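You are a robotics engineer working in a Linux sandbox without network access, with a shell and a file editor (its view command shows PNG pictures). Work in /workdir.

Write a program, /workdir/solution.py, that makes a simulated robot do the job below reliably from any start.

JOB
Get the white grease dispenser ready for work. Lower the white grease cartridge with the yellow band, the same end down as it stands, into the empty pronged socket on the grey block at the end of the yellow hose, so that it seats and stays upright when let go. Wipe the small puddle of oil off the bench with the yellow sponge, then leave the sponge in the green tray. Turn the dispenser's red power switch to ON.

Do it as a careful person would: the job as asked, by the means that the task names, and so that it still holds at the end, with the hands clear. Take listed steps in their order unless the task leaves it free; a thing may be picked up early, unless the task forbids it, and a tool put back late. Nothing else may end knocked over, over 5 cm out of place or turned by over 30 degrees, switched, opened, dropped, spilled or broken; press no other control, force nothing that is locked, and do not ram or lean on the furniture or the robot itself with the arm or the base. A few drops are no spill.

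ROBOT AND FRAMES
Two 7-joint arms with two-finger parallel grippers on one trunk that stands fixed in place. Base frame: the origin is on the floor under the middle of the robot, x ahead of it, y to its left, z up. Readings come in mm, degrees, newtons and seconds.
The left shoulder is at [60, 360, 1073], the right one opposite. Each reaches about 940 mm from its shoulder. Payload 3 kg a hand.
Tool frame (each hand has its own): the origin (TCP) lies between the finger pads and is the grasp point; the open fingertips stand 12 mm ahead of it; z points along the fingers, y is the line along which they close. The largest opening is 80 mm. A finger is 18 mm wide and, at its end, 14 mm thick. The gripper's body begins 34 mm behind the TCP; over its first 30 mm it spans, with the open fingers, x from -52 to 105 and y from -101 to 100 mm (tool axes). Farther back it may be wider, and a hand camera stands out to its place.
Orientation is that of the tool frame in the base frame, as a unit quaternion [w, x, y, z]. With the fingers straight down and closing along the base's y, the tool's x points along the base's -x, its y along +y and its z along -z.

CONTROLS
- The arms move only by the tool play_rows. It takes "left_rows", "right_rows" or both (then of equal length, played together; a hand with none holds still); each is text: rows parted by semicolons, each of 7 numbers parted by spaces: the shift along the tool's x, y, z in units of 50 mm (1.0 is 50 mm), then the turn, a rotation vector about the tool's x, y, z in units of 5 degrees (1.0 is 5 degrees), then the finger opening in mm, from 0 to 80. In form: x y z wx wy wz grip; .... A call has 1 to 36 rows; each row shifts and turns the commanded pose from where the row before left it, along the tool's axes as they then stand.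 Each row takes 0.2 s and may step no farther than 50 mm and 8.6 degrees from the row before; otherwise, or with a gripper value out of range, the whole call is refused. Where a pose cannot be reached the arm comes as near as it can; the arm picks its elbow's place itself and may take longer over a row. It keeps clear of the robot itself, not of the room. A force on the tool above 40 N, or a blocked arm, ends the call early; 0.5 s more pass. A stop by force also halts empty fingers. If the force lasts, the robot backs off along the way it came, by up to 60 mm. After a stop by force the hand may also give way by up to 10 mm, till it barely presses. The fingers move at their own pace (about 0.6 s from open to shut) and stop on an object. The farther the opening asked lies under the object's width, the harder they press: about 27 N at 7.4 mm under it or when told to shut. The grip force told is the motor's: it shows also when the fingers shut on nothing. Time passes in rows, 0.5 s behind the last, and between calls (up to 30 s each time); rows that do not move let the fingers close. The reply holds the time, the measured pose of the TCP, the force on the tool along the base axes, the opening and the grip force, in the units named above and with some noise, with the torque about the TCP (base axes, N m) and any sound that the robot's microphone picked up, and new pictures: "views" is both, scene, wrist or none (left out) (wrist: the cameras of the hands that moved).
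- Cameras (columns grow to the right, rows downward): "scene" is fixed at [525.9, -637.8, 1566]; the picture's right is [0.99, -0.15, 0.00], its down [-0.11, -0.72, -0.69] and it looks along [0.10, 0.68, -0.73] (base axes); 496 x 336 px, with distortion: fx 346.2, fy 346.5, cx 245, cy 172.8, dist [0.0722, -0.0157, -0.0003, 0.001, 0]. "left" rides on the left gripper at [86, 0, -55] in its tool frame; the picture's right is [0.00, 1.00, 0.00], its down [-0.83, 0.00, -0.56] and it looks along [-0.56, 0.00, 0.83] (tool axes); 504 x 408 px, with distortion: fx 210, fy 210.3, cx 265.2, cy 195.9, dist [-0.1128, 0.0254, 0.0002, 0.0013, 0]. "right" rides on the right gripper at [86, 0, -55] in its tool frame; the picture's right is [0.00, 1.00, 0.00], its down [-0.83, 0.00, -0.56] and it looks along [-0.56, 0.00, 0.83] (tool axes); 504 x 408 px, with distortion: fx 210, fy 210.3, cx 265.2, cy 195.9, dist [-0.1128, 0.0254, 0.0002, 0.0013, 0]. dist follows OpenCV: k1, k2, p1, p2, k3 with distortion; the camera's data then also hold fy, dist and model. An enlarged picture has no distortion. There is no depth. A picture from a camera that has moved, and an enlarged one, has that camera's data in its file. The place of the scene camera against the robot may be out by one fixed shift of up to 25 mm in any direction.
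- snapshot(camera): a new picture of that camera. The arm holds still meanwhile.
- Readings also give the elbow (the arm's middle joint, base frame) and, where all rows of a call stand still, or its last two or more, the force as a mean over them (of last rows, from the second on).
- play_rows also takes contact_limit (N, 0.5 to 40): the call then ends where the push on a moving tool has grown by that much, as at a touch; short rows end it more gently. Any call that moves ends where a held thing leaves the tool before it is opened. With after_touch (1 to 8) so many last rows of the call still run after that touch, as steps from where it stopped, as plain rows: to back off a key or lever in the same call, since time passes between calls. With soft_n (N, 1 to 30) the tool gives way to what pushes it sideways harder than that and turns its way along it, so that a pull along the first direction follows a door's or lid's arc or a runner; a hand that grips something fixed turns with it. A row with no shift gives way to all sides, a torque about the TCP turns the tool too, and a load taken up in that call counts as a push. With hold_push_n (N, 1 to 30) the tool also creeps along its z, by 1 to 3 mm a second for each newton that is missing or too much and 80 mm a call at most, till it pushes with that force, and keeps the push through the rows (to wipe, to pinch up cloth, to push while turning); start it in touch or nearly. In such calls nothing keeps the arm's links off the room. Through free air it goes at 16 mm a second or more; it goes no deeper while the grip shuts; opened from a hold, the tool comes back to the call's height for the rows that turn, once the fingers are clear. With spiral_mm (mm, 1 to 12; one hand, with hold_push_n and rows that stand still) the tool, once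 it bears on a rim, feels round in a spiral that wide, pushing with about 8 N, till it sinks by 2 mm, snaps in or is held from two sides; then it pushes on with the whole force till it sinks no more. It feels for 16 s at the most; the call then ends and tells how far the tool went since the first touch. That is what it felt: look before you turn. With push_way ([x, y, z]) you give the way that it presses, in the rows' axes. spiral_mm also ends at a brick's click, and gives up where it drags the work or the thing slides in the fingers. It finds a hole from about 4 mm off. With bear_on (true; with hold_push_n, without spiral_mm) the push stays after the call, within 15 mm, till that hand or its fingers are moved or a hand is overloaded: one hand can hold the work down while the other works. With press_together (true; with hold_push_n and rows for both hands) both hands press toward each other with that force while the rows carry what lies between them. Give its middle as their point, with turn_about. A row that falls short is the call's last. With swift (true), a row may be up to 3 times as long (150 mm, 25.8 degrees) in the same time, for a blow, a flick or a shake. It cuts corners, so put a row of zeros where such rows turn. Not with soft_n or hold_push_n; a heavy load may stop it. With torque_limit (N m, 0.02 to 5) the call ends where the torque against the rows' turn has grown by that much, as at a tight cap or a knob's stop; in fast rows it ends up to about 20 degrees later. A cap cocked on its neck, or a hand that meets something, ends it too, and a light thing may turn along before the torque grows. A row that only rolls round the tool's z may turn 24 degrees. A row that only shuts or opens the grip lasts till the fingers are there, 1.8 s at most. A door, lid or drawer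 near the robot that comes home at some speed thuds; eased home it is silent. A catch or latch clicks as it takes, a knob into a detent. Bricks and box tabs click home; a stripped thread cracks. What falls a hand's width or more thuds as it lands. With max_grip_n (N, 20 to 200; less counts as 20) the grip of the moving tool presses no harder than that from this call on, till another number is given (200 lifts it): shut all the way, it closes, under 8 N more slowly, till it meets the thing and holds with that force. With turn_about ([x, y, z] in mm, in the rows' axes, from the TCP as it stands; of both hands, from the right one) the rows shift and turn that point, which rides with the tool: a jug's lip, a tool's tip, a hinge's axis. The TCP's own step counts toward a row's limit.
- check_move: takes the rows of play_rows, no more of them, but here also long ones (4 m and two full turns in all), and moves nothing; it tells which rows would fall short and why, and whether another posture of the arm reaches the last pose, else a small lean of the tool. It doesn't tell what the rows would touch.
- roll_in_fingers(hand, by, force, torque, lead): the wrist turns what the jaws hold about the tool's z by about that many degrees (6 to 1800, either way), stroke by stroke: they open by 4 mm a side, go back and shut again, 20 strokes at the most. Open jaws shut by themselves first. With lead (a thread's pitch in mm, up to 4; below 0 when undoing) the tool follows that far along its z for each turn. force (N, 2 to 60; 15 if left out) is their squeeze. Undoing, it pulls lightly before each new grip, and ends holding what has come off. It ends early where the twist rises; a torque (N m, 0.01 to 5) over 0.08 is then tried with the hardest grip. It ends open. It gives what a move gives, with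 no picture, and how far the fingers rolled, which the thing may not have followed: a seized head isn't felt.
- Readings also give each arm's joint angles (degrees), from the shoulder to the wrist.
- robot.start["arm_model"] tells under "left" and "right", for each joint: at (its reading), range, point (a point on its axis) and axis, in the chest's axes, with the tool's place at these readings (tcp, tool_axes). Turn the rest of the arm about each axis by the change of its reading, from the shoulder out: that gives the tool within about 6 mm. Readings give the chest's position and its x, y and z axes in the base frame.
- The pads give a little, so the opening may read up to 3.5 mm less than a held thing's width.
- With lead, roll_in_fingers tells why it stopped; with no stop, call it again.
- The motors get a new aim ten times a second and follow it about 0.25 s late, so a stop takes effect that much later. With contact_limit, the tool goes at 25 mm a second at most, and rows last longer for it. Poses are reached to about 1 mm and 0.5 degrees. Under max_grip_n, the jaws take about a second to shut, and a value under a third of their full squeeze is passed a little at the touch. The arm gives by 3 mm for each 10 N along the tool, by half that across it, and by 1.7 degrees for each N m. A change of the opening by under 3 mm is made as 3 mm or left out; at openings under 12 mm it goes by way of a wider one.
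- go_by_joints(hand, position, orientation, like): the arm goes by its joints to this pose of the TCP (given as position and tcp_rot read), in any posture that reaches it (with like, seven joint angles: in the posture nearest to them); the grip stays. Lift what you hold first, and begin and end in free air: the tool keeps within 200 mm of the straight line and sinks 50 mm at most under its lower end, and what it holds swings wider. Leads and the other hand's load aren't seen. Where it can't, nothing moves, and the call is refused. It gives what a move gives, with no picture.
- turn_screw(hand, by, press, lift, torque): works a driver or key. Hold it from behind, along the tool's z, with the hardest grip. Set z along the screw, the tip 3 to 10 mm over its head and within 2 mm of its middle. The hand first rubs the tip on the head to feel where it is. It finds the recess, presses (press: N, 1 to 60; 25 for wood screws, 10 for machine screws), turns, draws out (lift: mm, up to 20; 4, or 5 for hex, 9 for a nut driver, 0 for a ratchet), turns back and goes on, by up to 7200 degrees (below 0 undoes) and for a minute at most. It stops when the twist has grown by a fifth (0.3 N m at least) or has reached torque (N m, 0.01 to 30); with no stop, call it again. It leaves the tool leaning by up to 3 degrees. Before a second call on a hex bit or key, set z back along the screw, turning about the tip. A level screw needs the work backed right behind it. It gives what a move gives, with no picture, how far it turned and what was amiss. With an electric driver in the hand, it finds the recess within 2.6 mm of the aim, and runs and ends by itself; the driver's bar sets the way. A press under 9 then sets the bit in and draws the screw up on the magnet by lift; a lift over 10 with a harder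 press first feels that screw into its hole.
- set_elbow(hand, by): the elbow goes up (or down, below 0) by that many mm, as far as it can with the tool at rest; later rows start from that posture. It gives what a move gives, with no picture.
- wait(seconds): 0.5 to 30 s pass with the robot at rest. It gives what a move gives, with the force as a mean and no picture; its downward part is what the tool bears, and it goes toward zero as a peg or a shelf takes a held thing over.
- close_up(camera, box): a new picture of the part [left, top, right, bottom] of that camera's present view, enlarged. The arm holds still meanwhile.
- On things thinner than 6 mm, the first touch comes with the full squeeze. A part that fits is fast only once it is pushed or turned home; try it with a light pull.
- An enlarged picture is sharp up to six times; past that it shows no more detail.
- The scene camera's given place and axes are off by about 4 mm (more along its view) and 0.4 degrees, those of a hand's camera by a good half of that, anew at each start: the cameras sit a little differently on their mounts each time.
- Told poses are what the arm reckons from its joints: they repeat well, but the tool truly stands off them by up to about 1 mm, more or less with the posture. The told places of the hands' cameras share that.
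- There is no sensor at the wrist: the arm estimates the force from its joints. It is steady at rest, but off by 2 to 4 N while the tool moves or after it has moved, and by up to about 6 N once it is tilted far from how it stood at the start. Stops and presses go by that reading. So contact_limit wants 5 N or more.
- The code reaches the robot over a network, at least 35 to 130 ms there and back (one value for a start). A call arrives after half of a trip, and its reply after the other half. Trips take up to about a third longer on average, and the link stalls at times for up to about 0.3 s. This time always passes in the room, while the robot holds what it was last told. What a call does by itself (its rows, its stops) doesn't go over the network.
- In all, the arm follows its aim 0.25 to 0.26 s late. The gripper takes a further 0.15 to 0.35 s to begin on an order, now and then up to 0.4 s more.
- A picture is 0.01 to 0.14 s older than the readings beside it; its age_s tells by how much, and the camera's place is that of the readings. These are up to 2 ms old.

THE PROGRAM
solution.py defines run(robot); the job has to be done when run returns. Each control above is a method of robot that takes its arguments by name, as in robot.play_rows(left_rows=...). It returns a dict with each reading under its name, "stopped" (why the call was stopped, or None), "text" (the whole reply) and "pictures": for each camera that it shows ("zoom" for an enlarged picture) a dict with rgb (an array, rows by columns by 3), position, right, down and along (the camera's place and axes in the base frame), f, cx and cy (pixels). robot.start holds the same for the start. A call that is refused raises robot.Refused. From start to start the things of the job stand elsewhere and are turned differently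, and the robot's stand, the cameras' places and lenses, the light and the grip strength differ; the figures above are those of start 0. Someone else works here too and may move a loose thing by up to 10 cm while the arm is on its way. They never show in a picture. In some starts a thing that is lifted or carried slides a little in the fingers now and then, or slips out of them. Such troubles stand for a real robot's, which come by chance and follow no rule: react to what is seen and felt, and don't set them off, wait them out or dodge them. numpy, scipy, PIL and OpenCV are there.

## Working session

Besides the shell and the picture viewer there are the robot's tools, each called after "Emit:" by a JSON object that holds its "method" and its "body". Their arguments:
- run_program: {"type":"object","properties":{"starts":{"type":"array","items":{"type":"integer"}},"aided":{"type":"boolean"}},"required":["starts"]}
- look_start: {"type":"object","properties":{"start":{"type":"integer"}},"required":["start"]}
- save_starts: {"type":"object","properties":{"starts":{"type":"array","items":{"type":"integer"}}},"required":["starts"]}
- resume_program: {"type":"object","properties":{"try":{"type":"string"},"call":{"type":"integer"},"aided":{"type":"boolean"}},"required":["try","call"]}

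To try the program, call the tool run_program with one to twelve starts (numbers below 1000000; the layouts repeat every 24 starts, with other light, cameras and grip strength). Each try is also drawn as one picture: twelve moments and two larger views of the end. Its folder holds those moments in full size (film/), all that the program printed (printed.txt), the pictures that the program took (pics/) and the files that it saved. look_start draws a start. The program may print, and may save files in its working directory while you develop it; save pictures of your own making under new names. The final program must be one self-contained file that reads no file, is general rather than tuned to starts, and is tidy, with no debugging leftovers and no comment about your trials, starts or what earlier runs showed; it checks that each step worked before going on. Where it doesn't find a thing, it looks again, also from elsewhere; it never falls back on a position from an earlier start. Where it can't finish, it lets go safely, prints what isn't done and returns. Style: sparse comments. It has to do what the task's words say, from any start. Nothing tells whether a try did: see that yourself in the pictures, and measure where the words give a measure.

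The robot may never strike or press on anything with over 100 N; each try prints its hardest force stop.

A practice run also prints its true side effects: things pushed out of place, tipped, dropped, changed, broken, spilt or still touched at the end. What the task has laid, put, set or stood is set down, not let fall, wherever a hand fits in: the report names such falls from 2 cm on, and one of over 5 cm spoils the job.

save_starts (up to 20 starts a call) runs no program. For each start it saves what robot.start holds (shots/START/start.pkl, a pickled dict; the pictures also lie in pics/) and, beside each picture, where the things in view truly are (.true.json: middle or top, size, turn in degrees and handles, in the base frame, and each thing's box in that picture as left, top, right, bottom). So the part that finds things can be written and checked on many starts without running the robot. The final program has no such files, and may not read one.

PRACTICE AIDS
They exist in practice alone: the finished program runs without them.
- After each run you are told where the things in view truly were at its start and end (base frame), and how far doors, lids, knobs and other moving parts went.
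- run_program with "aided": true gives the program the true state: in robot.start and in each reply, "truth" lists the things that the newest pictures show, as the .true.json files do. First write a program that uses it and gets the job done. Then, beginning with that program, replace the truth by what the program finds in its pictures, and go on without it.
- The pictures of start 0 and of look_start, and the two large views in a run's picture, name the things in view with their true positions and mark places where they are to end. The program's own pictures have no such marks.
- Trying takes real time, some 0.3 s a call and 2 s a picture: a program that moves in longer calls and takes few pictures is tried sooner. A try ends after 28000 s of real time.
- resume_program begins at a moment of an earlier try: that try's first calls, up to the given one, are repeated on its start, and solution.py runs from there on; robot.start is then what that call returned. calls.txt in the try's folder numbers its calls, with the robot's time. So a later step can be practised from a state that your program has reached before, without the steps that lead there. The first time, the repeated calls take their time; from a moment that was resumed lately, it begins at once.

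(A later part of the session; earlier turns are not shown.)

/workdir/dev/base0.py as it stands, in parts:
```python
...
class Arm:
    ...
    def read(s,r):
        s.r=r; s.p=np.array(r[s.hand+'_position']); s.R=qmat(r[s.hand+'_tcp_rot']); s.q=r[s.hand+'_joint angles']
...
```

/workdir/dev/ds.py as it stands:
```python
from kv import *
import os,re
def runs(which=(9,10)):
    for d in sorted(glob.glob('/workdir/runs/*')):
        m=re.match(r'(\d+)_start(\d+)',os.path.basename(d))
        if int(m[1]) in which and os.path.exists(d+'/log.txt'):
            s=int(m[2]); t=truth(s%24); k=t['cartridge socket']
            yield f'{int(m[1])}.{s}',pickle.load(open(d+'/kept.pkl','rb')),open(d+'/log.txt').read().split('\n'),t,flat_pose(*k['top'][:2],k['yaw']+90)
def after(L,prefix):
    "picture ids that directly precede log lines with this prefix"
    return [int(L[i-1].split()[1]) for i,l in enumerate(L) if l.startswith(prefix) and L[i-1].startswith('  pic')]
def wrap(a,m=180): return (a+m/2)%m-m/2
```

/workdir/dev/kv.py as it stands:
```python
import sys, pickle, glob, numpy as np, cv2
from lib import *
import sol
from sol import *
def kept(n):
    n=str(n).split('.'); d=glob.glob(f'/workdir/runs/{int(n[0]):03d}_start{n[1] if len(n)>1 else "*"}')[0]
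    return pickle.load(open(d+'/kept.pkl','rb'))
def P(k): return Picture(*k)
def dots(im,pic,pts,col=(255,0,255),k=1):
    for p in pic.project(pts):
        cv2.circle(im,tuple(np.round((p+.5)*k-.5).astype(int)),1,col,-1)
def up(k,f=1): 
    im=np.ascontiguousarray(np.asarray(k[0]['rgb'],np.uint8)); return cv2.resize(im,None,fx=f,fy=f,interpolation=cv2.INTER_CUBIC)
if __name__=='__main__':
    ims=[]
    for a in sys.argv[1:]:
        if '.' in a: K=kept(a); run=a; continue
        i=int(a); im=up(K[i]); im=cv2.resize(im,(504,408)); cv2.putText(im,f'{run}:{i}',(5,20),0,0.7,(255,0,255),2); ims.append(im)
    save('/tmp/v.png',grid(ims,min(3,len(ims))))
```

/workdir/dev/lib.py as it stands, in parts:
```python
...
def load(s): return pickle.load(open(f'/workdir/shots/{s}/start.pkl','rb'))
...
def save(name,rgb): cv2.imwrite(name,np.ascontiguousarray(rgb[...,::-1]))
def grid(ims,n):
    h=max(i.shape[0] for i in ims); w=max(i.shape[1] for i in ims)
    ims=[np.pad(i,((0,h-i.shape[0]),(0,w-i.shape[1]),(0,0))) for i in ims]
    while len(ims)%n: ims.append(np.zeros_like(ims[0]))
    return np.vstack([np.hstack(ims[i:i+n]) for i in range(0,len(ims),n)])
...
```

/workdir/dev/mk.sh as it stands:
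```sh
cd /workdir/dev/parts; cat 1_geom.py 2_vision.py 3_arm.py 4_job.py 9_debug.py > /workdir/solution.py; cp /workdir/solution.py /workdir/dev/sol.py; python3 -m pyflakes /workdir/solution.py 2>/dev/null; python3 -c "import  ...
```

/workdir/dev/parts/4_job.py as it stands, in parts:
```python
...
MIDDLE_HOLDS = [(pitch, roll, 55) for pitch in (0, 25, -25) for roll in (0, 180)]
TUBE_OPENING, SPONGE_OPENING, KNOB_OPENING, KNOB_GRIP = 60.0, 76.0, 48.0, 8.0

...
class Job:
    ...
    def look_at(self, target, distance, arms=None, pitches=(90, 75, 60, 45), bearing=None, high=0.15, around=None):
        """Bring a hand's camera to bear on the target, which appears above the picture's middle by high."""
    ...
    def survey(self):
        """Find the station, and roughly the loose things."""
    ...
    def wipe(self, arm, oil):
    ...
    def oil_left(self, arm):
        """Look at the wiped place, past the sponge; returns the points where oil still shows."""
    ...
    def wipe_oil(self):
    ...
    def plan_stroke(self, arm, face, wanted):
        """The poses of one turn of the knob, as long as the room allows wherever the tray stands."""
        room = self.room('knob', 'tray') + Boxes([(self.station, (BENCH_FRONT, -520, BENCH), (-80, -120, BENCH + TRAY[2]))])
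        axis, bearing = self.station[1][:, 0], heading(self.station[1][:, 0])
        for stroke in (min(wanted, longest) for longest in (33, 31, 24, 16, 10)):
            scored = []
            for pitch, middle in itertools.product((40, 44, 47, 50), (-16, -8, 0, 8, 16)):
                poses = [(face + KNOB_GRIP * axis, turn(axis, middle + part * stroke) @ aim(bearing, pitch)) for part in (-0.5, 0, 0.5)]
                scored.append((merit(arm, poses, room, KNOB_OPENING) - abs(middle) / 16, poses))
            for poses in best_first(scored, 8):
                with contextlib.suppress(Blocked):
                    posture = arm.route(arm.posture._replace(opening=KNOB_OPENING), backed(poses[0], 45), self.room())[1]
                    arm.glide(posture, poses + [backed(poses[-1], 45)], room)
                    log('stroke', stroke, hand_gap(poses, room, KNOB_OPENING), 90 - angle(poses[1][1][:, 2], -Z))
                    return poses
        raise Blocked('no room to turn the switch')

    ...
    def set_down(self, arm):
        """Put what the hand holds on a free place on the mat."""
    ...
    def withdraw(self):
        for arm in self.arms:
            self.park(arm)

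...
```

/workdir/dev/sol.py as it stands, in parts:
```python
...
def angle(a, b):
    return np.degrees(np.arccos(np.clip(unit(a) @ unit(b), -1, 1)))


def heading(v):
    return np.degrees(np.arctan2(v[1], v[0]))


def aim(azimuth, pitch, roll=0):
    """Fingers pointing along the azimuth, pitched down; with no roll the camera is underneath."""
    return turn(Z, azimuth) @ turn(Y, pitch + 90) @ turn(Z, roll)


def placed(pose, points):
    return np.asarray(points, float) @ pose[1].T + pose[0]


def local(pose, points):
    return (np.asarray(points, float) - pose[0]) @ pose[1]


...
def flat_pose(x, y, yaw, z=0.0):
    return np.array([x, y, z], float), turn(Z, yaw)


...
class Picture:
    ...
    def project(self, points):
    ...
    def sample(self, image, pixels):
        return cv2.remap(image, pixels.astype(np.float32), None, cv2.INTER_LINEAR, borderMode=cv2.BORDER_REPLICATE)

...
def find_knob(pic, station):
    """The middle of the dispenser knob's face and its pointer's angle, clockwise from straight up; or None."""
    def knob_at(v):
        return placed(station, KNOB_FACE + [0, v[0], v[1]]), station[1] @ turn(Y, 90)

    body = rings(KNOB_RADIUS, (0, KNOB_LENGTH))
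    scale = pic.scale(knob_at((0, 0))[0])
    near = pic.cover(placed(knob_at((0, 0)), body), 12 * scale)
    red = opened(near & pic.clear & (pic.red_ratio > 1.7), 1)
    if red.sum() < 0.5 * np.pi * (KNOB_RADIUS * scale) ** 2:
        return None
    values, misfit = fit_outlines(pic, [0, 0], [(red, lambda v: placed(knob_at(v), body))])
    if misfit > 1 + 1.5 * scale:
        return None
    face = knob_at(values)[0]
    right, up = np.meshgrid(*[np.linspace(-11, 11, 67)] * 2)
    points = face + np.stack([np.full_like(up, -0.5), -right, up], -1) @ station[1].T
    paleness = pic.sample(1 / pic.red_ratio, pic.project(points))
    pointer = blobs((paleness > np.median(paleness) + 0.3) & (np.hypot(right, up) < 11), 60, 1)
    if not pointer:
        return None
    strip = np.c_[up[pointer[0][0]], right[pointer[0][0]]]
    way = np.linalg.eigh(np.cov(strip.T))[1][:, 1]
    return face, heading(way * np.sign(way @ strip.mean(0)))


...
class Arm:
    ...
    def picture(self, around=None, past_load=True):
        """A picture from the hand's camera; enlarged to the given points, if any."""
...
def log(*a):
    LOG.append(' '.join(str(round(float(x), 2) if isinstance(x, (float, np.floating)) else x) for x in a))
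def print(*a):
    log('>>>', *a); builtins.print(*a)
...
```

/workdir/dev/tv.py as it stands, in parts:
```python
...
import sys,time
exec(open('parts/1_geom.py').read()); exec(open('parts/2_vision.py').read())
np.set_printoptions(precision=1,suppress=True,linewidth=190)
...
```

```bash
cd /workdir; grep -v '  pic' runs/011_start19/log.txt | cut -c1-210 | head -120
```

```text
station [890.12  15.07   0.  ] 0.15
right play 4 {} at [ 399.5 -410.1 1162.8] err [-0.5 -0.1 -0.3] w 80.0 F [1.0, 1.0, -0.4] t 3.0  
left play 6 {} at [ 623.   300.8 1077.8] err [0.06 0.96 0.47] w 80.0 F [-1.2, -2.9, 1.1] t 4.8  
found cartridge [718.21 287.92 820.  ] [-171.19  273.3   820.  ] 0.0 [0. 0. 1.]
plan left grasp [ 0.72 -0.26 -0.64] x [-0.6   0.22 -0.77] drop [ 0.66 -0.38 -0.64] to [890.12  15.07 860.  ] [0. 0. 1.]
left play 11 {} at [849.9  38.  981.2] err [ 0.25 -0.43  0.09] w 80.0 F [-0.3, -2.1, -1.3] t 8.7  
socket [887.9   15.39   4.16] 0.28
left fingers 60.0 60.0
left play 16 {} at [661.2 309.2 976.9] err [ 0.58  0.32 -0.52] w 60.0 F [-1.5, -3.8, -0.1] t 14.1  
closing in [715.79 288.88 821.07] [-1.59  0.38  1.07] 0.96
left play 4 {} at [687.4 299.  952.6] err [-0.42  0.22 -0.18] w 60.0 F [-2.2, -4.4, -1.6] t 15.9  
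closing in [715.75 288.92 821.05] [-2.01  0.61  1.05] 1.0
left play 4 {} at [716.4 289.  926.9] err [ 0.2   0.47 -0.15] w 60.0 F [1.1, -4.5, -0.4] t 17.6  
left fingers 0 36.4
left play 8 {} at [716.9 288.3 995.1] err [  0.6   -0.5  -24.85] w 0.0 F [-1.5, -5.1, -1.5] t 20.7 stopped in row 6 (left hand): the held thing left the tool; the commanded pose is now the  
>>> seat_cartridge: the cartridge slipped out of the fingers
   at attempt:1574 > seat_cartridge:1268 > pick_tube:1229 > move:889 > play:874 > check_hold:882
left fingers 48.0 48.0
left play 5 {'contact_limit': 10} at [ 681.4  301.5 1027.6] err [0.45 0.13 0.05] w 48.0 F [2.2, -3.9, -2.5] t 25.1  
left play 6 {} at [ 618.4  298.4 1078.5] err [-0.94 -0.68  0.12] w 48.0 F [0.9, -1.2, -0.7] t 27.1  
found cartridge [718.56 285.65 820.  ] [-169.42  270.89  820.  ] 0.0 [0. 0. 1.]
plan left grasp [ 0.72 -0.26 -0.64] x [-0.6   0.22 -0.77] drop [ 0.66 -0.38 -0.64] to [888.79  15.26 860.  ] [0. 0. 1.]
left play 11 {} at [849.8  39.5 980.7] err [ 1.49  0.87 -0.41] w 48.0 F [0.8, -2.5, 0.4] t 30.9  
socket [888.05  15.53   3.71] 0.26
left fingers 60.0 60.0
left play 16 {} at [660.4 306.7 976.3] err [-0.57  0.09 -1.12] w 60.0 F [0.8, -3.1, -2.1] t 36.2  
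closing in [716.1  286.66 821.46] [-2.42  0.68  1.46] 0.94
left play 4 {} at [687.  297.5 953.4] err [-0.35  0.69  0.23] w 60.0 F [0.1, -2.3, -0.5] t 37.9  
closing in [715.58 286.93 820.97] [-2.69  0.8   0.97] 0.98
left play 4 {} at [715.8 286.1 926.9] err [-0.07 -0.35 -0.07] w 60.0 F [0.3, -3.1, -0.7] t 39.6  
left fingers 0 36.2
left play 8 {} at [ 716.7  286.8 1019.4] err [ 0.4   0.7  -0.63] w 36.2 F [0.3, -5.8, -2.6] t 43.0  
in hand [-0.01 -1.12 -0.84] grip [ 0.42 -0.94  0.27] [ 0.01 -0.01  1.  ] 0.9
left play 15 {} at [ 763.5  213.2 1019.8] err [-126.43  197.07    0.32] w 0.0 F [-0.3, -2.8, -0.3] t 44.9 stopped in row 5 (left hand): the held thing left the tool; the commanded pose is now the  
>>> seat_cartridge: the cartridge slipped out of the fingers
   at attempt:1574 > seat_cartridge:1269 > put_tube:1244 > travel:896 > move:889 > play:874 > check_hold:882
left fingers 48.0 48.0
left play 5 {'contact_limit': 10} at [ 728.8  227.5 1051.8] err [ 0.84 -0.04 -0.33] w 48.0 F [0.5, -6.5, -2.3] t 49.9  
left play 6 {} at [ 618.4  296.7 1078.5] err [-0.64 -0.61  0.2 ] w 48.0 F [0.9, -1.6, 0.1] t 52.0  
found cartridge [726.02 255.37 838.25] [-161.56  240.47  838.25] 146.13 [-0.83  0.56  0.  ]
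plan left grasp [ 0.53 -0.36 -0.77] x [ 0.64 -0.43  0.64] drop [ 0.66 -0.38 -0.64] to [888.35  15.42 860.  ] [0. 0. 1.]
left play 17 {} at [848.3  39.7 980.5] err [ 0.43  0.91 -0.61] w 48.0 F [-0.2, -2.4, -0.5] t 56.9  
socket [887.85  15.66   3.99] 0.3
left fingers 60.0 60.0
left play 28 {} at [593.4 345.2 902.8] err [0.22 0.65 0.2 ] w 60.0 F [0.1, -4.6, -3.0] t 64.6  
closing in [726.78 255.88 839.39] [0.96 0.81 0.9 ] 1.0
left play 4 {} at [615.6 330.7 871.6] err [ 0.11 -0.33 -0.36] w 60.0 F [0.6, -2.7, -0.1] t 66.2  
closing in [726.38 256.03 839.82] [0.51 0.91 1.1 ] 1.0
left play 4 {} at [636.6 316.4 841.6] err [ 0.22 -0.39  0.29] w 60.0 F [1.7, -4.8, 0.5] t 68.1  
left fingers 0 36.0
left play 8 {} at [636.8 317.3 936.2] err [0.4 0.  0.9] w 36.0 F [0.7, -4.4, -2.6] t 72.1  
in hand [ 1.64 -0.02 -1.29] grip [2.61 0.38 3.54] [-0.83  0.56  0.  ] 0.99
left play 44 {} at [ 859.1   48.9 1062.8] err [-28.    32.45  39.53] w 36.0 F [0.3, -4.3, -2.1] t 80.4  
left play 44 {} at [ 887.7   16.4 1024. ] err [ 0.6  -0.05  0.73] w 36.0 F [-0.3, -5.7, -2.8] t 82.6  
in hand [ 0.36 -1.71  0.16] grip [ 2.9  -1.32  3.79] [ 0. -0.  1.] 0.92
left play 1 {} at [ 887.3   17.1 1018.2] err [-0.74 -0.78 -0.44] w 36.0 F [0.8, -6.9, -1.3] t 83.8  
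left play 1 {} at [ 888.    18.2 1019.2] err [-0.04  0.32  0.56] w 36.0 F [-0.1, -6.6, -2.2] t 84.7  
left play 14 {'contact_limit': 6} at [888.5  18.2 970.6] err [0.46 0.32 3.96] w 36.0 F [0.2, -3.4, -0.4] t 88.3 stopped in row 14 (left hand): touch asked; the  
in hand [-0.31  0.8  -0.68] grip [ 2.58 -0.53  3.13] [0.   0.01 1.  ] 0.94
foot [ 0.51  1.03 -2.37]
left fingers 60.0 60.0
left play 8 {} at [ 841.1   44.9 1015.6] err [-0.91 -0.31  0.11] w 60.0 F [-1.0, -4.1, -1.6] t 93.5  
in socket [  1.12   1.02 860.92] [ 0.01 -0.01  1.  ] 1.0
seated [ 1.31  0.92 -3.07]
left play 17 {} at [ 400.5  410.3 1163.1] err [0.5 0.3 0. ] w 60.0 F [-0.1, -0.3, -0.6] t 97.9  
right play 8 {} at [ 611.3 -279.2 1051.2] err [0.23 0.38 0.37] w 80.0 F [-0.5, 0.4, 1.2] t 100.1  
found tray [ 652.9  -271.92  820.  ] [-236.16 -286.65  820.  ] 114.85 [0. 0. 1.]
right play 8 {} at [ 399.3 -410.6 1161.8] err [-0.7 -0.6 -1.3] w 80.0 F [1.4, 0.3, -0.9] t 102.6  
left play 13 {} at [ 648.7   54.9 1034.1] err [-1.06  0.25 -1.73] w 60.0 F [-1.2, -0.3, -0.7] t 105.8  
oil [-210.06  -44.07  820.  ] [-159.1    26.53  820.  ]
left play 3 {} at [ 628.9  144.5 1065.3] err [ 0.09  0.62 -0.53] w 60.0 F [0.3, -1.6, 1.8] t 107.5  
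found sponge [669.39 129.55 835.  ] [-218.26  114.75  835.  ] 99.48 [0. 0. 1.]
left play 11 {} at [ 400.8  411.2 1162.9] err [ 0.8  1.2 -0.2] w 60.0 F [-1.3, -2.6, -0.3] t 111.4  
right fingers 76.0 76.0
right play 30 {} at [668.1 129.1 930.8] err [-1.29 -0.45 -1.2 ] w 76.0 F [1.0, -0.3, -0.4] t 119.5  
closing in [669.79 129.67 835.  ] [0.4  0.12 0.  ] 0.59
right play 4 {} at [670.2 130.3 887.7] err [0.41 0.63 0.7 ] w 76.0 F [0.0, 2.4, 0.2] t 121.2  
closing in [669.16 129.67 835.  ] [-0.22  0.12  0.  ] 0.83
right play 4 {} at [669.3 128.5 842.2] err [ 0.14 -1.17  0.2 ] w 76.0 F [-1.7, 1.3, -2.0] t 122.8  
right fingers 0 16.4
right play 5 {} at [669.2 129.5 912.1] err [-0.18  0.1  -1.2 ] w 16.2 F [0.3, 1.9, -1.4] t 127.4  
right play 8 {} at [655.7 -34.  901.3] err [ 0.3  -0.28 -0.7 ] w 16.1 F [-1.9, 0.4, -2.0] t 130.1  
right play 17 {'contact_limit': 5} at [656.2 -33.7 847.5] err [ 0.8   0.02 12.5 ] w 16.2 F [0.9, 1.0, -0.8] t 133.9 stopped in row 16 (right hand): touch asked; the 
right play 4 {'contact_limit': 5} at [656.  -33.5 844. ] err [0.6  0.22 9.  ] w 16.3 F [1.3, 0.5, 0.1] t 135.4 stopped in row 4 (right hand): touch asked; the  
right play 3 {'contact_limit': 5} at [655.9 -33.3 842.7] err [0.5  0.42 7.7 ] w 16.4 F [1.0, 1.1, 2.0] t 136.7 stopped in row 3 (right hand): touch asked; the  
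right play 21 {'hold_push_n': 6} at [662.2 -36.1 840.1] err [ 1.81  2.62 -2.6 ] w 16.6 F [6.2, 6.6, 6.0] t 141.6  
right play 24 {'hold_push_n': 6} at [655.4 -32.9 839.4] err [ 0.    0.82 -0.7 ] w 16.6 F [7.2, 7.3, 5.6] t 147.0  
right play 5 {} at [653.7 -36.  896.2] err [-1.52 -3.3  -3.2 ] w 16.2 F [-0.3, 0.1, -1.1] t 148.6  
right play 15 {} at [736.   26.4 988.8] err [ 0.45 -0.47 -1.  ] w 16.0 F [1.4, 1.0, -1.3] t 152.4  
oil left [] 11248
right play 15 {} at [ 654.8 -273.   918.4] err [ 1.9  -1.08  2.4 ] w 16.0 F [-0.2, 1.2, -2.3] t 156.5  
right play 1 {} at [ 653.3 -271.8  915.7] err [ 0.4   0.12 -0.3 ] w 16.0 F [-1.9, 0.6, -0.7] t 157.5  
right play 20 {'contact_limit': 5} at [ 653.2 -271.1  850.4] err [ 0.3   0.82 11.4 ] w 16.2 F [0.8, -0.7, 1.6] t 162.2 stopped in row 20 (right hand): touch asked; the 
right play 3 {'contact_limit': 5} at [ 653.8 -272.1  848. ] err [ 0.9  -0.18  9.  ] w 16.3 F [0.9, 0.6, 3.6] t 163.5 stopped in row 3 (right hand): touch asked; the  
right fingers 76.0 76.2
right play 10 {} at [ 652.7 -271.9  922.3] err [ 0.14 -0.31  0.3 ] w 76.2 F [1.1, 0.9, -1.8] t 168.8  
right play 4 {} at [ 611.4 -277.9 1050.1] err [ 1.07  0.35 -0.73] w 76.2 F [-0.6, 0.6, -0.6] t 170.2  
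found tray [ 652.94 -272.89  820.  ] [-236.12 -287.62  820.  ] 114.83 [0. 0. 1.]
yellow in tray 5928.68 [31.51 51.34]
right play 6 {} at [ 743.1 -306.1  963.4] err [-1.03 -0.16  0.39] w 76.2 F [-0.2, 0.9, -2.5] t 172.5  
knob (array([ 782.18, -305.99,  907.19]), np.float64(-44.787874462341385))
stroke 16 4.01 49.34
right fingers 48.0 48.2
right play 3 {} at [ 762.2 -296.9  940.2] err [ 0.98 -0.34 -0.13] w 48.2 F [0.6, 1.1, -2.0] t 175.6  
right play 9 {'contact_limit': 10} at [ 789.4 -305.1  907. ] err [-0.78  0.86 -0.19] w 48.2 F [0.1, 2.7, -0.4] t 178.0  
right fingers 0 30.9
right play 9 {} at [ 789.4 -305.5  907.1] err [-0.78  0.46 -0.09] w 30.9 F [-2.4, 5.2, -2.3] t 182.2  
right fingers 48.0 47.9
right play 5 {} at [ 761.3 -306.3  942.1] err [-0.34  0.42 -0.41] w 47.9 F [-0.7, 0.0, 0.4] t 185.0  
right play 1 {} at [ 743.7 -305.9  962.8] err [-0.43  0.04 -0.21] w 47.9 F [0.5, 3.3, -0.9] t 185.8  
knob (array([ 782.18, -305.89,  906.85]), np.float64(-29.46935911528942))
stroke 33 4.01 50.0
right fingers 48.0 47.9
right play 3 {} at [ 761.4 -296.   940.3] err [0.18 0.17 0.4 ] w 47.9 F [0.8, 1.4, -2.6] t 188.4  
right play 10 {'contact_limit': 10} at [ 789.1 -306.3  906.8] err [-1.08 -0.44 -0.05] w 47.9 F [0.5, 1.3, 1.1] t 191.1  
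right fingers 0 30.4
right play 15 {} at [ 789.5 -306.3  906.8] err [-0.68 -0.44 -0.05] w 30.4 F [-2.5, 4.9, -0.2] t 196.4  
right fingers 48.0 48.4
right play 5 {} at [ 761.5 -315.9  940.1] err [0.93 0.31 0.26] w 48.4 F [2.2, 1.8, -3.4] t 199.7  
right play 3 {} at [ 743.5 -306.1  963.6] err [-0.63 -0.16  0.59] w 48.4 F [0.1, 1.9, -2.6] t 200.9  
```

View /workdir/runs/011_start19/film.png

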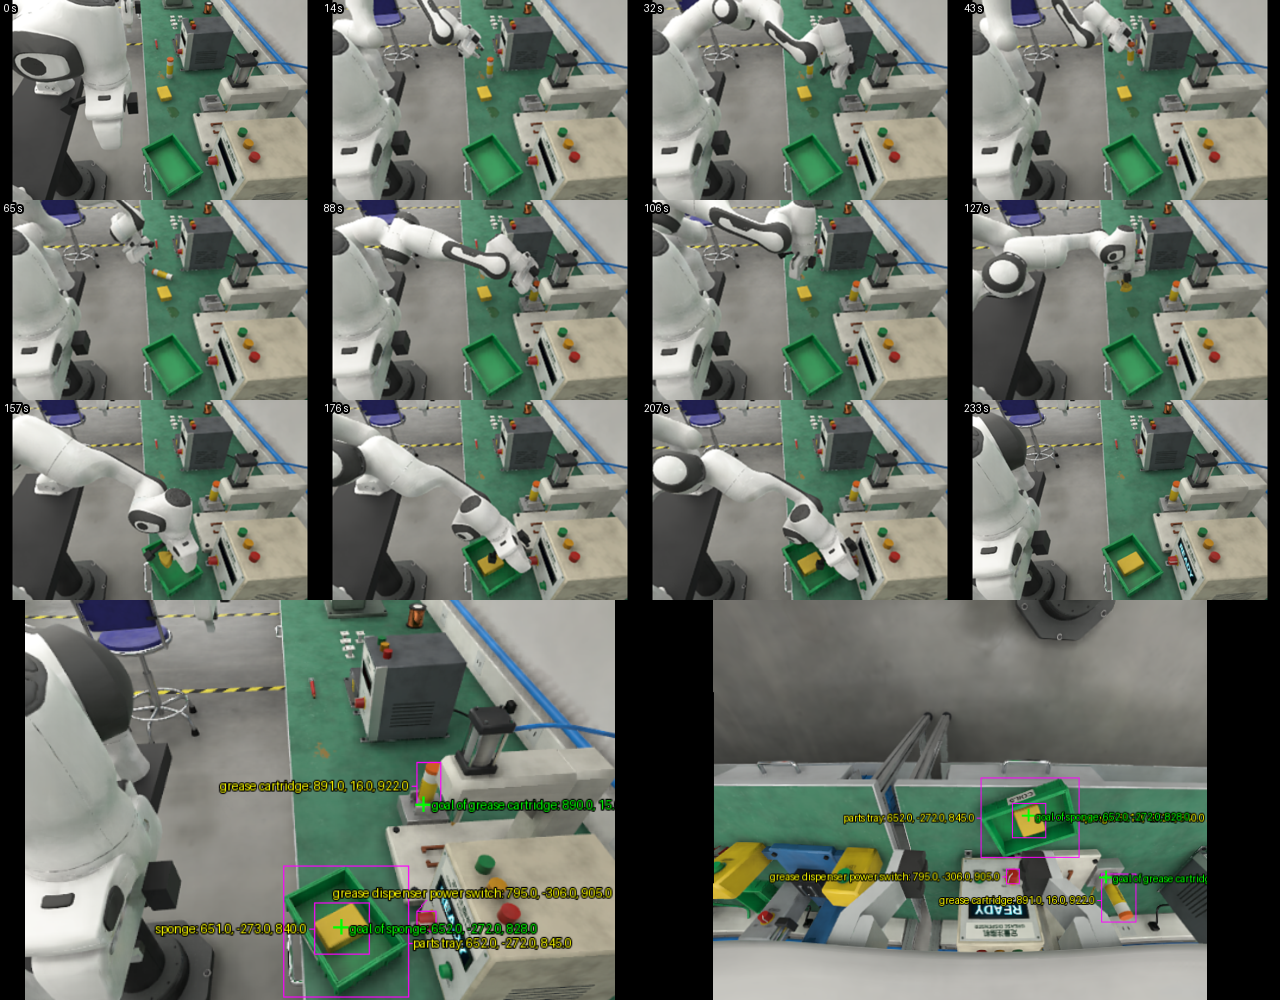

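```bash
cd /workdir; cat > dev/sm.py <<'E'
import sys,glob,re,pickle,numpy as np,cv2
sys.path.insert(0,'/workdir/dev')
from kv import *
ims=[]
for n in sys.argv[1:]:
  for d in sorted(glob.glob(f'/workdir/runs/{int(n):03d}_start*'),key=lambda d:int(d.split('start')[1])):
    L=open(d+'/log.txt').read().split('\n'); K=pickle.load(open(d+'/kept.pkl','rb')); s=d.split('start')[1]
    g=lambda p:[l[len(p):].strip() for l in L if l.startswith(p)]
    sq=lambda x:re.sub(r'\s+',' ',str(x)).replace("'",'').replace('[ ','[').replace(' ]',']')
    builtins.print(s,'foot',sq(g('foot')),'seated',sq(g('seated')),'oil',sq([x[:70] for x in g('oil left')]),'trays',len(g('found tray')),'strokes',sq([x.split()[0] for x in g('stroke')]),'knob',re.findall(r'float64\((-?\d+\.\d)',' '.join(g('knob'))),'None'*len(g('knob None')),sq(g('>>>')))
    ids=[int(L[i-1].split()[1]) for i,l in enumerate(L) if l.startswith('oil left')]
    for i in ids[-1:]:
        pic=P(K[i]); o=[l for l in L if l.startswith('station')][0]; v=[float(x) for x in re.findall(r'-?\d+\.?\d*',o)]; st=flat_pose(v[0],v[1],v[3])
        u,w=np.meshgrid(np.arange(-100,-280,-.75),np.arange(85,-95,-.75),indexing='ij')
        im=pic.sample(np.asarray(K[i][0]['rgb'],np.float32),pic.project(placed(st,np.stack([u,w,u*0+820],-1))))
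        im=np.clip(im*(140/np.median(im[...,1])),0,255).astype(np.uint8); cv2.putText(im,s,(5,20),0,0.7,(255,0,255),2); ims.append(im)
if ims: save('/tmp/v.png',grid(ims,min(6,len(ims))))
E
cd dev; python3 sm.py 11
```

```text
14 foot [[-0. -0.64 0.71]] seated [[0.2 -1.12 0.13]] oil [[] 11930] trays 2 strokes [24, 24, 31, 16.26] knob ['-44.7', '-21.7', '1.0', '31.7', '44.9']  [Done.]
16 foot [[0.99 -0.43 1.08]] seated [[1.31 -0.34 1.16]] oil [[] 11678] trays 2 strokes [33, 24, 24, 8.56] knob ['-44.7', '-11.1', '15.2', '39.4', '45.1']  [Done.]
19 foot [[0.51 1.03 -2.37]] seated [[1.31 0.92 -3.07]] oil [[] 11248] trays 2 strokes [16, 33, 33, 12.88] knob ['-44.7', '-29.4', '3.0', '35.1', '44.9']  [seat_cartridge: the cartridge slipped out of the fingers, seat_cartridge: the cartridge slipped out of the fingers, Done.]
21 foot [[-0.45 0.69 0.82]] seated [[0.04 -0.31 0.67]] oil [[] 11792] trays 2 strokes [31, 33, 28.24] knob ['-44.6', '-13.9', '19.7', '43.9']  [Done.]
```

View /tmp/v.png

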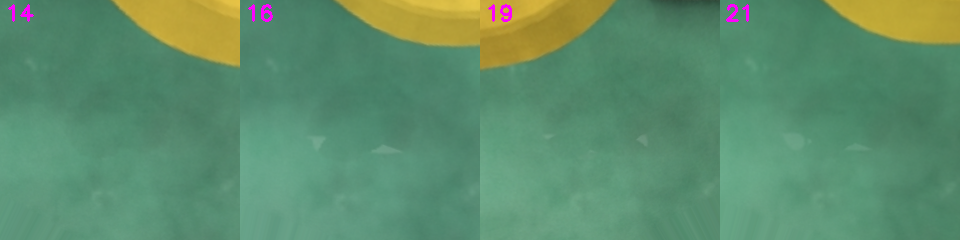

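```bash
cd /workdir/dev; cat > o1.py <<'E'
from ds import *
ims=[[],[],[]]
for name,K,L,t,st in runs((11,)):
    u,w=np.meshgrid(np.arange(-130,-250,-.4),np.arange(60,-70,-.4),indexing='ij'); pts=placed(st,np.stack([u,w,u*0+820],-1))
    def rect(i):
        pic=P(K[i]); im=pic.sample(np.asarray(K[i][0]['rgb'],np.float32),pic.project(pts))
        return np.clip((im-np.median(im,(0,1)))*3+128,0,255).astype(np.uint8)
    a=after(L,'oil [')[0]; b=after(L,'oil left')[0]
    W=[[float(x) for x in re.findall(r'-?\d+\.?\d*',l.split(' at ')[1])[:3]] for l in L if 'hold_push' in l]
    builtins.print(name,a,b,[local(st,x)[:2] for x in W])
    ims[0].append(rect(a)); ims[1].append(rect(b)); ims[2].append(cv2.resize(up(K[b]),(325,263)))
save('/tmp/v.png',grid(sum(ims,[]),4))
E
python3 o1.py
```

```text
11.14 13 17 [array([-154.93,   43.77]), array([-147.71,   39.81])]
11.16 13 17 [array([-223.3,  -49.2]), array([-234. ,  -50.4])]
11.19 24 28 [array([-227.8,  -51.1]), array([-234.6,  -47.9])]
11.21 13 17 [array([-243.2,   36.9]), array([-238.2,   43.7])]
```

View /tmp/v.png

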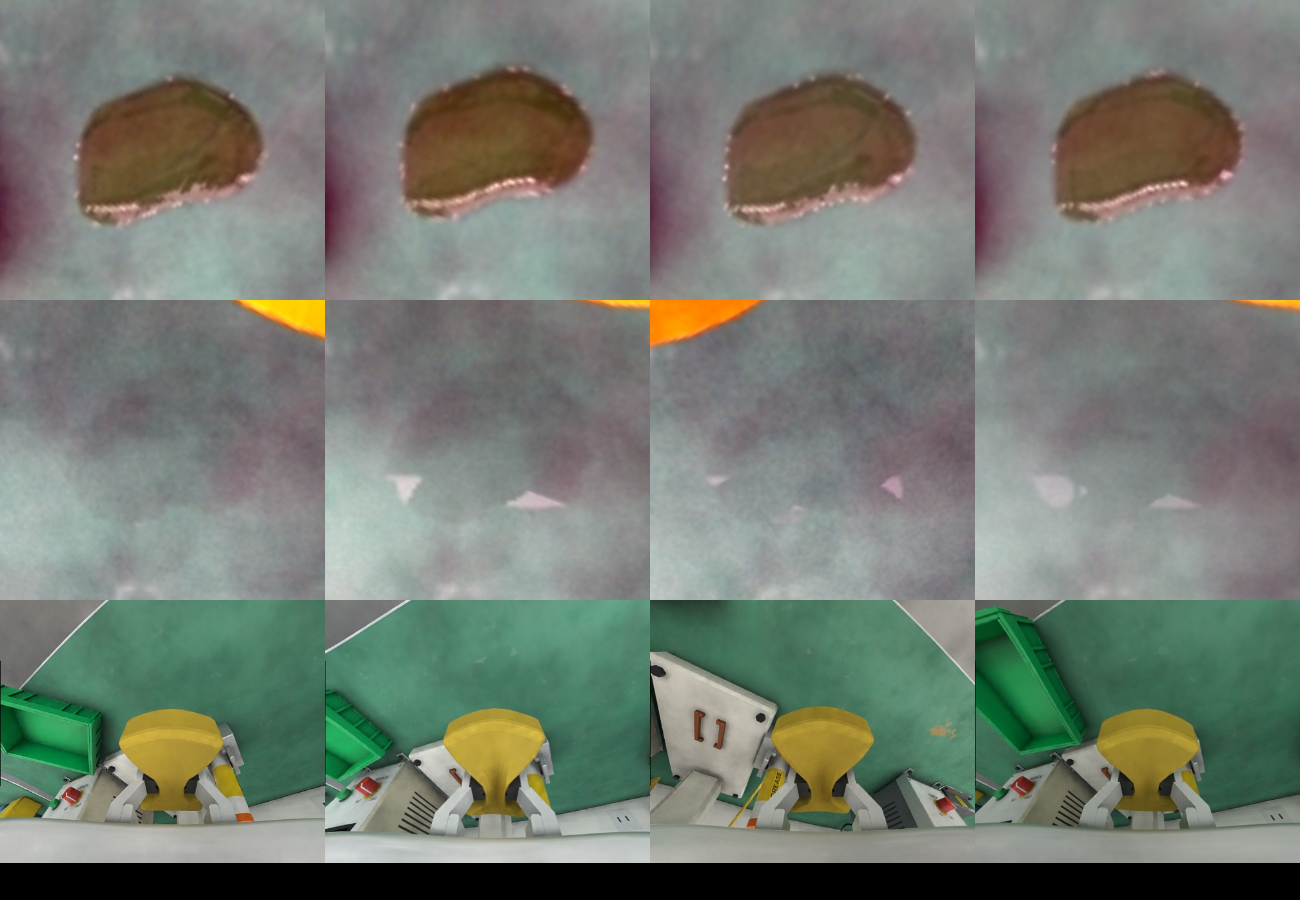

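```bash
cd /workdir/dev; cat > o2.py <<'E'
from ds import *
ims=[]
for name,K,L,t,st in runs([int(a) for a in sys.argv[1:]]):
    u,w=np.meshgrid(np.arange(-125,-265,-.6),np.arange(70,-80,-.6),indexing='ij'); pts=placed(st,np.stack([u,w,u*0+820],-1))
    W=[local(st,[float(x) for x in re.findall(r'-?\d+\.?\d*',l.split(' at ')[1])[:3]]) for l in L if 'hold_push' in l]
    for i in after(L,'oil left'):
        pic=P(K[i]); im=pic.sample(np.asarray(K[i][0]['rgb'],np.float32),pic.project(pts))
        im=np.clip((im-np.median(im,(0,1)))*3+128,0,255).astype(np.uint8); cv2.putText(im,f'{name}:{i} z{W[0][2]:.0f}',(5,20),0,0.6,(255,0,255),2)
        cv2.circle(im,(int((70-W[1][1])/.6),int((-125-W[1][0])/.6)),4,(0,0,255),-1); ims.append(im)
save('/tmp/v.png',grid(ims,6))
E
python3 o2.py 9 10
```

```text
(no output)
```

View /tmp/v.png

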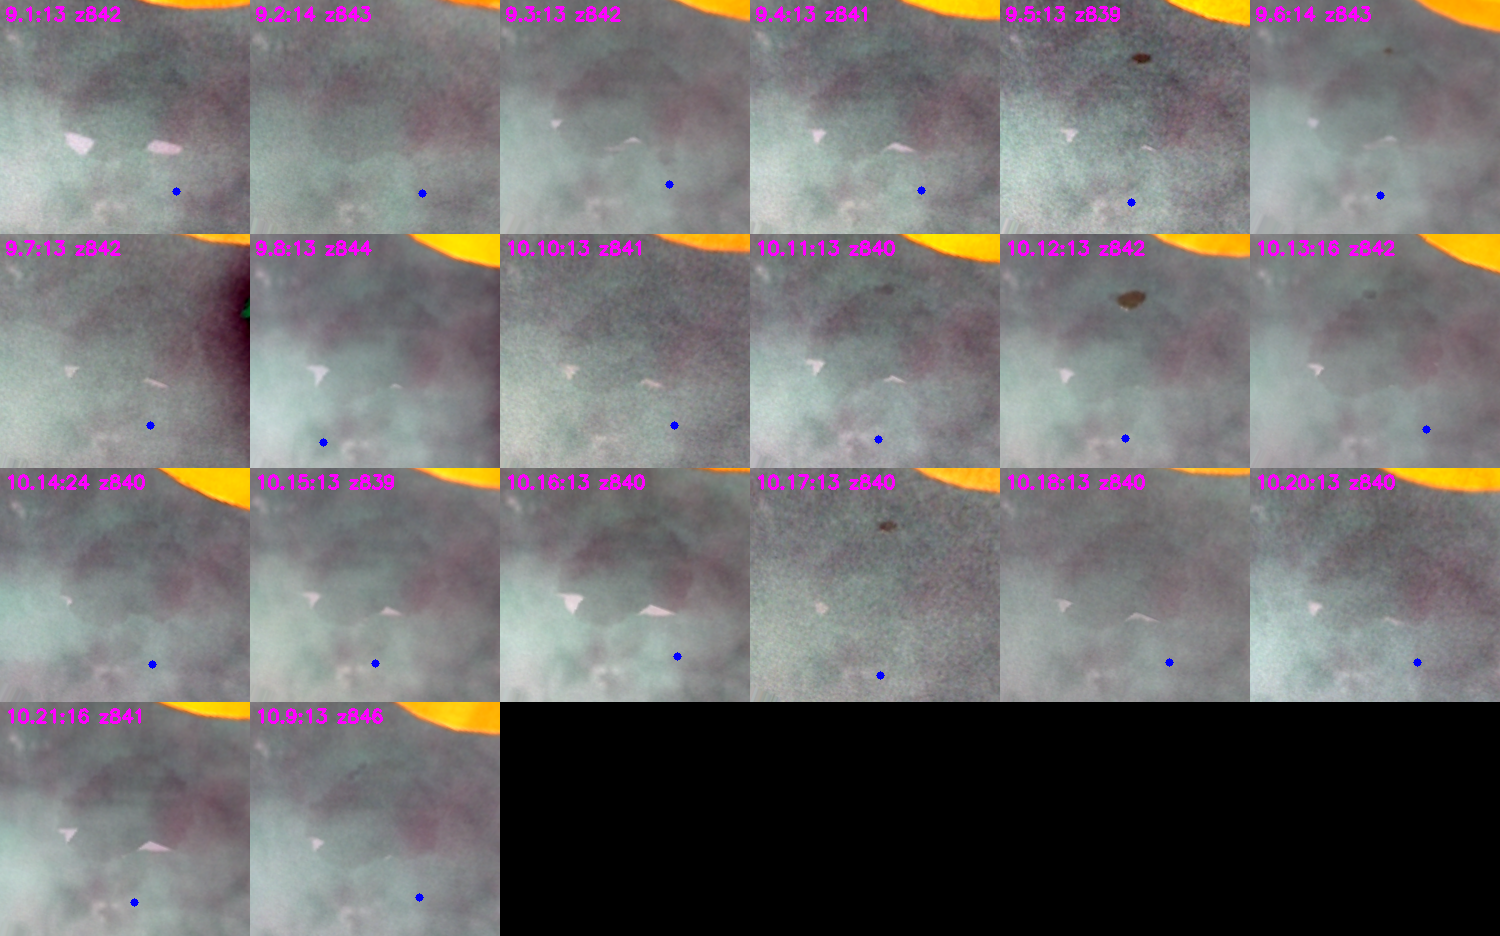

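```bash
cd /workdir/dev; python3 - <<'E'
s=open('parts/4_job.py').read()
s=s.replace("60.0, 76.0, 48.0, 8.0","60.0, 76.0, 48.0, 6.5").replace("(40, 44, 47, 50), (-16","(44, 47, 50, 52), (-16").replace("(33, 31, 24, 16, 10)","(33, 24, 16, 10)")
open('parts/4_job.py','w').write(s)
s=open('parts/2_vision.py').read()
s=s.replace("    return face, heading(way * np.sign(way @ strip.mean(0)))","    return knob_at((values[0], 0))[0], heading(way * np.sign(way @ strip.mean(0)))")
open('parts/2_vision.py','w').write(s)
E
cat > mk.sh <<'E'
cd /workdir/dev/parts; cat 1_geom.py 2_vision.py 3_arm.py 4_job.py 9_debug.py > /workdir/dev/sol.py; cat /workdir/dev/sol.py $1 > /workdir/solution.py; python3 -c "import ast;ast.parse(open('/workdir/solution.py').read())"
E
cat > parts/xa.py <<'E'
def work(self):
    self.survey(); self.wipe_oil(); arm = self.working
    for k, az in enumerate((0, 90, 45)):
        globals()['twist'] = lambda a, pose, az=az: 5 * angle(pose[1][:, 1], aim(az, 90)[:, 1]) / 90
        self.wipe(arm, self.oil); self.oil_left(arm)
    self.set_down(arm); self.withdraw()
    self.look_at(self.oil.mean(0), 300); log('oil left')
    self.look_at(self.oil.mean(0), 200, pitches=(60,)); log('oil left')
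Job.work = work
E
sh mk.sh xa.py; python3 tp.py | cut -d'|' -f2 | cut -c25-| sort | uniq -c | head -30
```

```text
      1  18] right stroke 33 5.38 52.0 1.0s
      1  18] right stroke 33 5.38 52.0 1.1s
      1 0] left stroke 33 5.38 52.0 2.3s
      1 0] left stroke 33 5.38 52.0 3.7s
      1 10] right stroke 33 5.38 52.0 0.8s
      1 10] right stroke 33 5.38 52.0 0.9s
      1 11] right stroke 33 5.38 52.0 0.9s
      1 12] right stroke 33 5.38 52.0 0.8s
      1 15] right stroke 33 5.38 52.0 1.0s
      1 16] right stroke 33 5.38 52.0 1.0s
      3 18] right stroke 33 5.38 52.0 0.9s
      1 18] right stroke 33 5.38 52.0 1.0s
      3 18] right stroke 33 5.38 52.0 1.1s
      1 4] right stroke 33 5.38 52.0 1.3s
      2 8] right stroke 33 5.38 52.0 0.7s
      1 8] right stroke 33 5.38 52.0 0.8s
      1 9] right stroke 33 5.38 52.0 1.0s
      1 ] right stroke 33 5.38 52.0 0.7s
      1 ] right stroke 33 5.38 52.0 0.8s
```

Emit:
{"method": "run_program", "body": {"starts": [16]}}

```text
start 16: the program ran to its end; ended at 144 s after 60 calls; force stops 0; side effects: none; picture: runs/012_start16/film.png
truly, at the start (base frame, mm): grease cartridge middle [913.0, 270.0, 882.0], turned -5.0 degrees; cartridge socket top [940.0, 115.0, 860.0], turned -90.0 degrees; sponge middle [720.0, 230.0, 835.0]; parts tray middle [753.0, -268.0, 845.0], turned -81.0 degrees; grease dispenser power switch middle [845.0, -206.0, 905.0], turned to 0.0 degrees (shut 0.0, open 90.0); grease dispenser dose button middle [851.0, -294.0, 905.0], slid to -0.0 (shut 0.0, open 2.0); solder pot power switch middle [845.0, 520.0, 905.0], turned to 0.0 degrees (shut 0.0, open 90.0); coil bench right drawer middle [759.0, -170.0, 721.0], slid to 0.0 (shut 0.0, open 336.0); grease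 dispenser grease nozzle middle [940.0, -30.0, 1025.0], slid to -0.0 (shut 0.0, open 77.0)
truly, at the end (base frame, mm): grease cartridge middle [913.0, 270.0, 882.0], turned -5.0 degrees; cartridge socket top [940.0, 115.0, 860.0], turned -90.0 degrees; sponge middle [730.0, 234.0, 835.0]; parts tray middle [753.0, -268.0, 845.0], turned -81.0 degrees; grease dispenser power switch middle [845.0, -206.0, 905.0], turned to 0.0 degrees (shut 0.0, open 90.0); grease dispenser grease nozzle middle [940.0, -30.0, 1025.0], slid to -0.0 (shut 0.0, open 77.0); coil bench right drawer middle [759.0, -170.0, 721.0], slid to 0.0 (shut 0.0, open 336.0)
truly, parts that move: grease dispenser power switch turns from 0 (shut) to 90 (open) degrees: 0 at the start, 0 to 0 on the way, 0 at the end; grease dispenser dose button slides from 0 (shut) to 2 (open) mm: -0 at the start, -0 to -0 on the way, -0 at the end; solder pot power switch turns from 0 (shut) to 90 (open) degrees: 0 at the start, 0 to 0 on the way, 0 at the end; coil bench right drawer slides from 0 (shut) to 336 (open) mm: 0 at the start, 0 to 0 on the way, 0 at the end; grease dispenser grease nozzle slides from 0 (shut) to 77 (open) mm: -0 at the start, -0 to -0 on the way, -0 at the end; staking press left button slides from 0 (shut) to 2 (open) mm: -0 at the start, -0 to -0 on the way, -0 at the end
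```

```bash
cd /workdir/dev; python3 o2.py 12; grep -E 'hold_push|oil' ../runs/012*/log.txt | cut -c1-160
```

```text
oil [-213.    -45.51  820.  ] [-160.52   25.01  820.  ]
left play 21 {'hold_push_n': 6} at [717.1  66.3 839.9] err [ 4.42  5.99 -2.7 ] w 15.0 F [8.0, 9.6, 6.8] t 38.5  
left play 24 {'hold_push_n': 6} at [706.6  64.2 839.9] err [-1.09 -1.1   0.  ] w 15.2 F [6.4, 7.0, 5.1] t 43.9  
oil left [] 11953
left play 22 {'hold_push_n': 6} at [747.7 165.1 839.4] err [-0.32 -8.29 -4.4 ] w 15.2 F [-3.4, -12.1, 9.0] t 58.5  
left play 26 {'hold_push_n': 6} at [754.8 174.7 839.9] err [-0.22  1.31  0.5 ] w 15.2 F [-0.2, -8.4, 4.6] t 64.3  
oil left [] 11841
left play 26 {'hold_push_n': 6} at [742.3 180.6 844.6] err [-0.47 -7.79  1.2 ] w 14.8 F [-0.1, -10.7, 7.7] t 84.1  
left play 30 {'hold_push_n': 6} at [755.3 186.9 845.6] err [ 0.28 -1.49  1.  ] w 14.8 F [0.0, -13.5, 7.8] t 90.7  
oil left [] 11897
left play 23 {'hold_push_n': 6} at [699.7 149.9 839.8] err [ 1.46 -3.62 -4.1 ] w 15.2 F [6.9, -7.2, 6.0] t 110.3  
left play 26 {'hold_push_n': 6} at [703.6 159.  839.9] err [0.41 0.53 0.1 ] w 15.2 F [5.8, -8.1, 4.8] t 116.1  
oil left [] 11833
oil left
oil left
```

View /tmp/v.png

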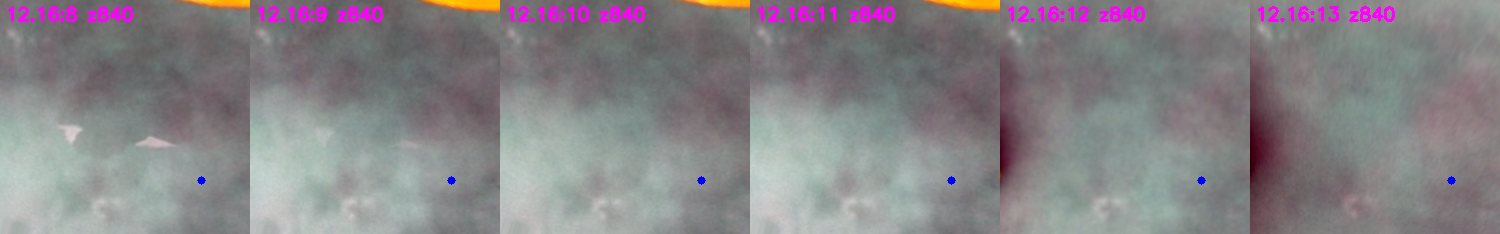

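```bash
cd /workdir/dev; cat > parts/xb.py <<'E'
def work(self):
    self.survey(); self.wipe_oil(); arm = self.working
    for k in range(4):
        self.robot.wait(seconds=20); arm.picture(); log('oil left')
    self.set_down(arm); self.withdraw()
Job.work = work
E
sh mk.sh xb.py
```

```text
(no output)
```

Emit:
{"method": "run_program", "body": {"starts": [16]}}

```text
start 16: the program ran to its end; ended at 151 s after 43 calls; force stops 0; side effects: none; picture: runs/013_start16/film.png
truly, at the start (base frame, mm): grease cartridge middle [913.0, 270.0, 882.0], turned -5.0 degrees; cartridge socket top [940.0, 115.0, 860.0], turned -90.0 degrees; sponge middle [720.0, 230.0, 835.0]; parts tray middle [753.0, -268.0, 845.0], turned -81.0 degrees; grease dispenser power switch middle [845.0, -206.0, 905.0], turned to 0.0 degrees (shut 0.0, open 90.0); grease dispenser dose button middle [851.0, -294.0, 905.0], slid to -0.0 (shut 0.0, open 2.0); solder pot power switch middle [845.0, 520.0, 905.0], turned to 0.0 degrees (shut 0.0, open 90.0); coil bench right drawer middle [759.0, -170.0, 721.0], slid to 0.0 (shut 0.0, open 336.0); grease dispenser grease nozzle middle [940.0, -30.0, 1025.0], slid to -0.0 (shut 0.0, open 77.0)
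truly, at the end (base frame, mm): grease cartridge middle [913.0, 270.0, 882.0], turned -5.0 degrees; cartridge socket top [940.0, 115.0, 860.0], turned -90.0 degrees; sponge middle [730.0, 238.0, 835.0]; parts tray middle [753.0, -268.0, 845.0], turned -81.0 degrees; grease dispenser power switch middle [845.0, -206.0, 905.0], turned to 0.0 degrees (shut 0.0, open 90.0)
truly, parts that move: grease dispenser power switch turns from 0 (shut) to 90 (open) degrees: 0 at the start, 0 to 0 on the way, 0 at the end; grease dispenser dose button slides from 0 (shut) to 2 (open) mm: -0 at the start, -0 to -0 on the way, -0 at the end; solder pot power switch turns from 0 (shut) to 90 (open) degrees: 0 at the start, 0 to 0 on the way, 0 at the end; coil bench right drawer slides from 0 (shut) to 336 (open) mm: 0 at the start, 0 to 0 on the way, 0 at the end; grease dispenser grease nozzle slides from 0 (shut) to 77 (open) mm: -0 at the start, -0 to -0 on the way, -0 at the end; staking press left button slides from 0 (shut) to 2 (open) mm: -0 at the start, -0 to -0 on the way, -0 at the end
```

```bash
cd /workdir/dev; python3 o2.py 13
```

```text
(no output)
```

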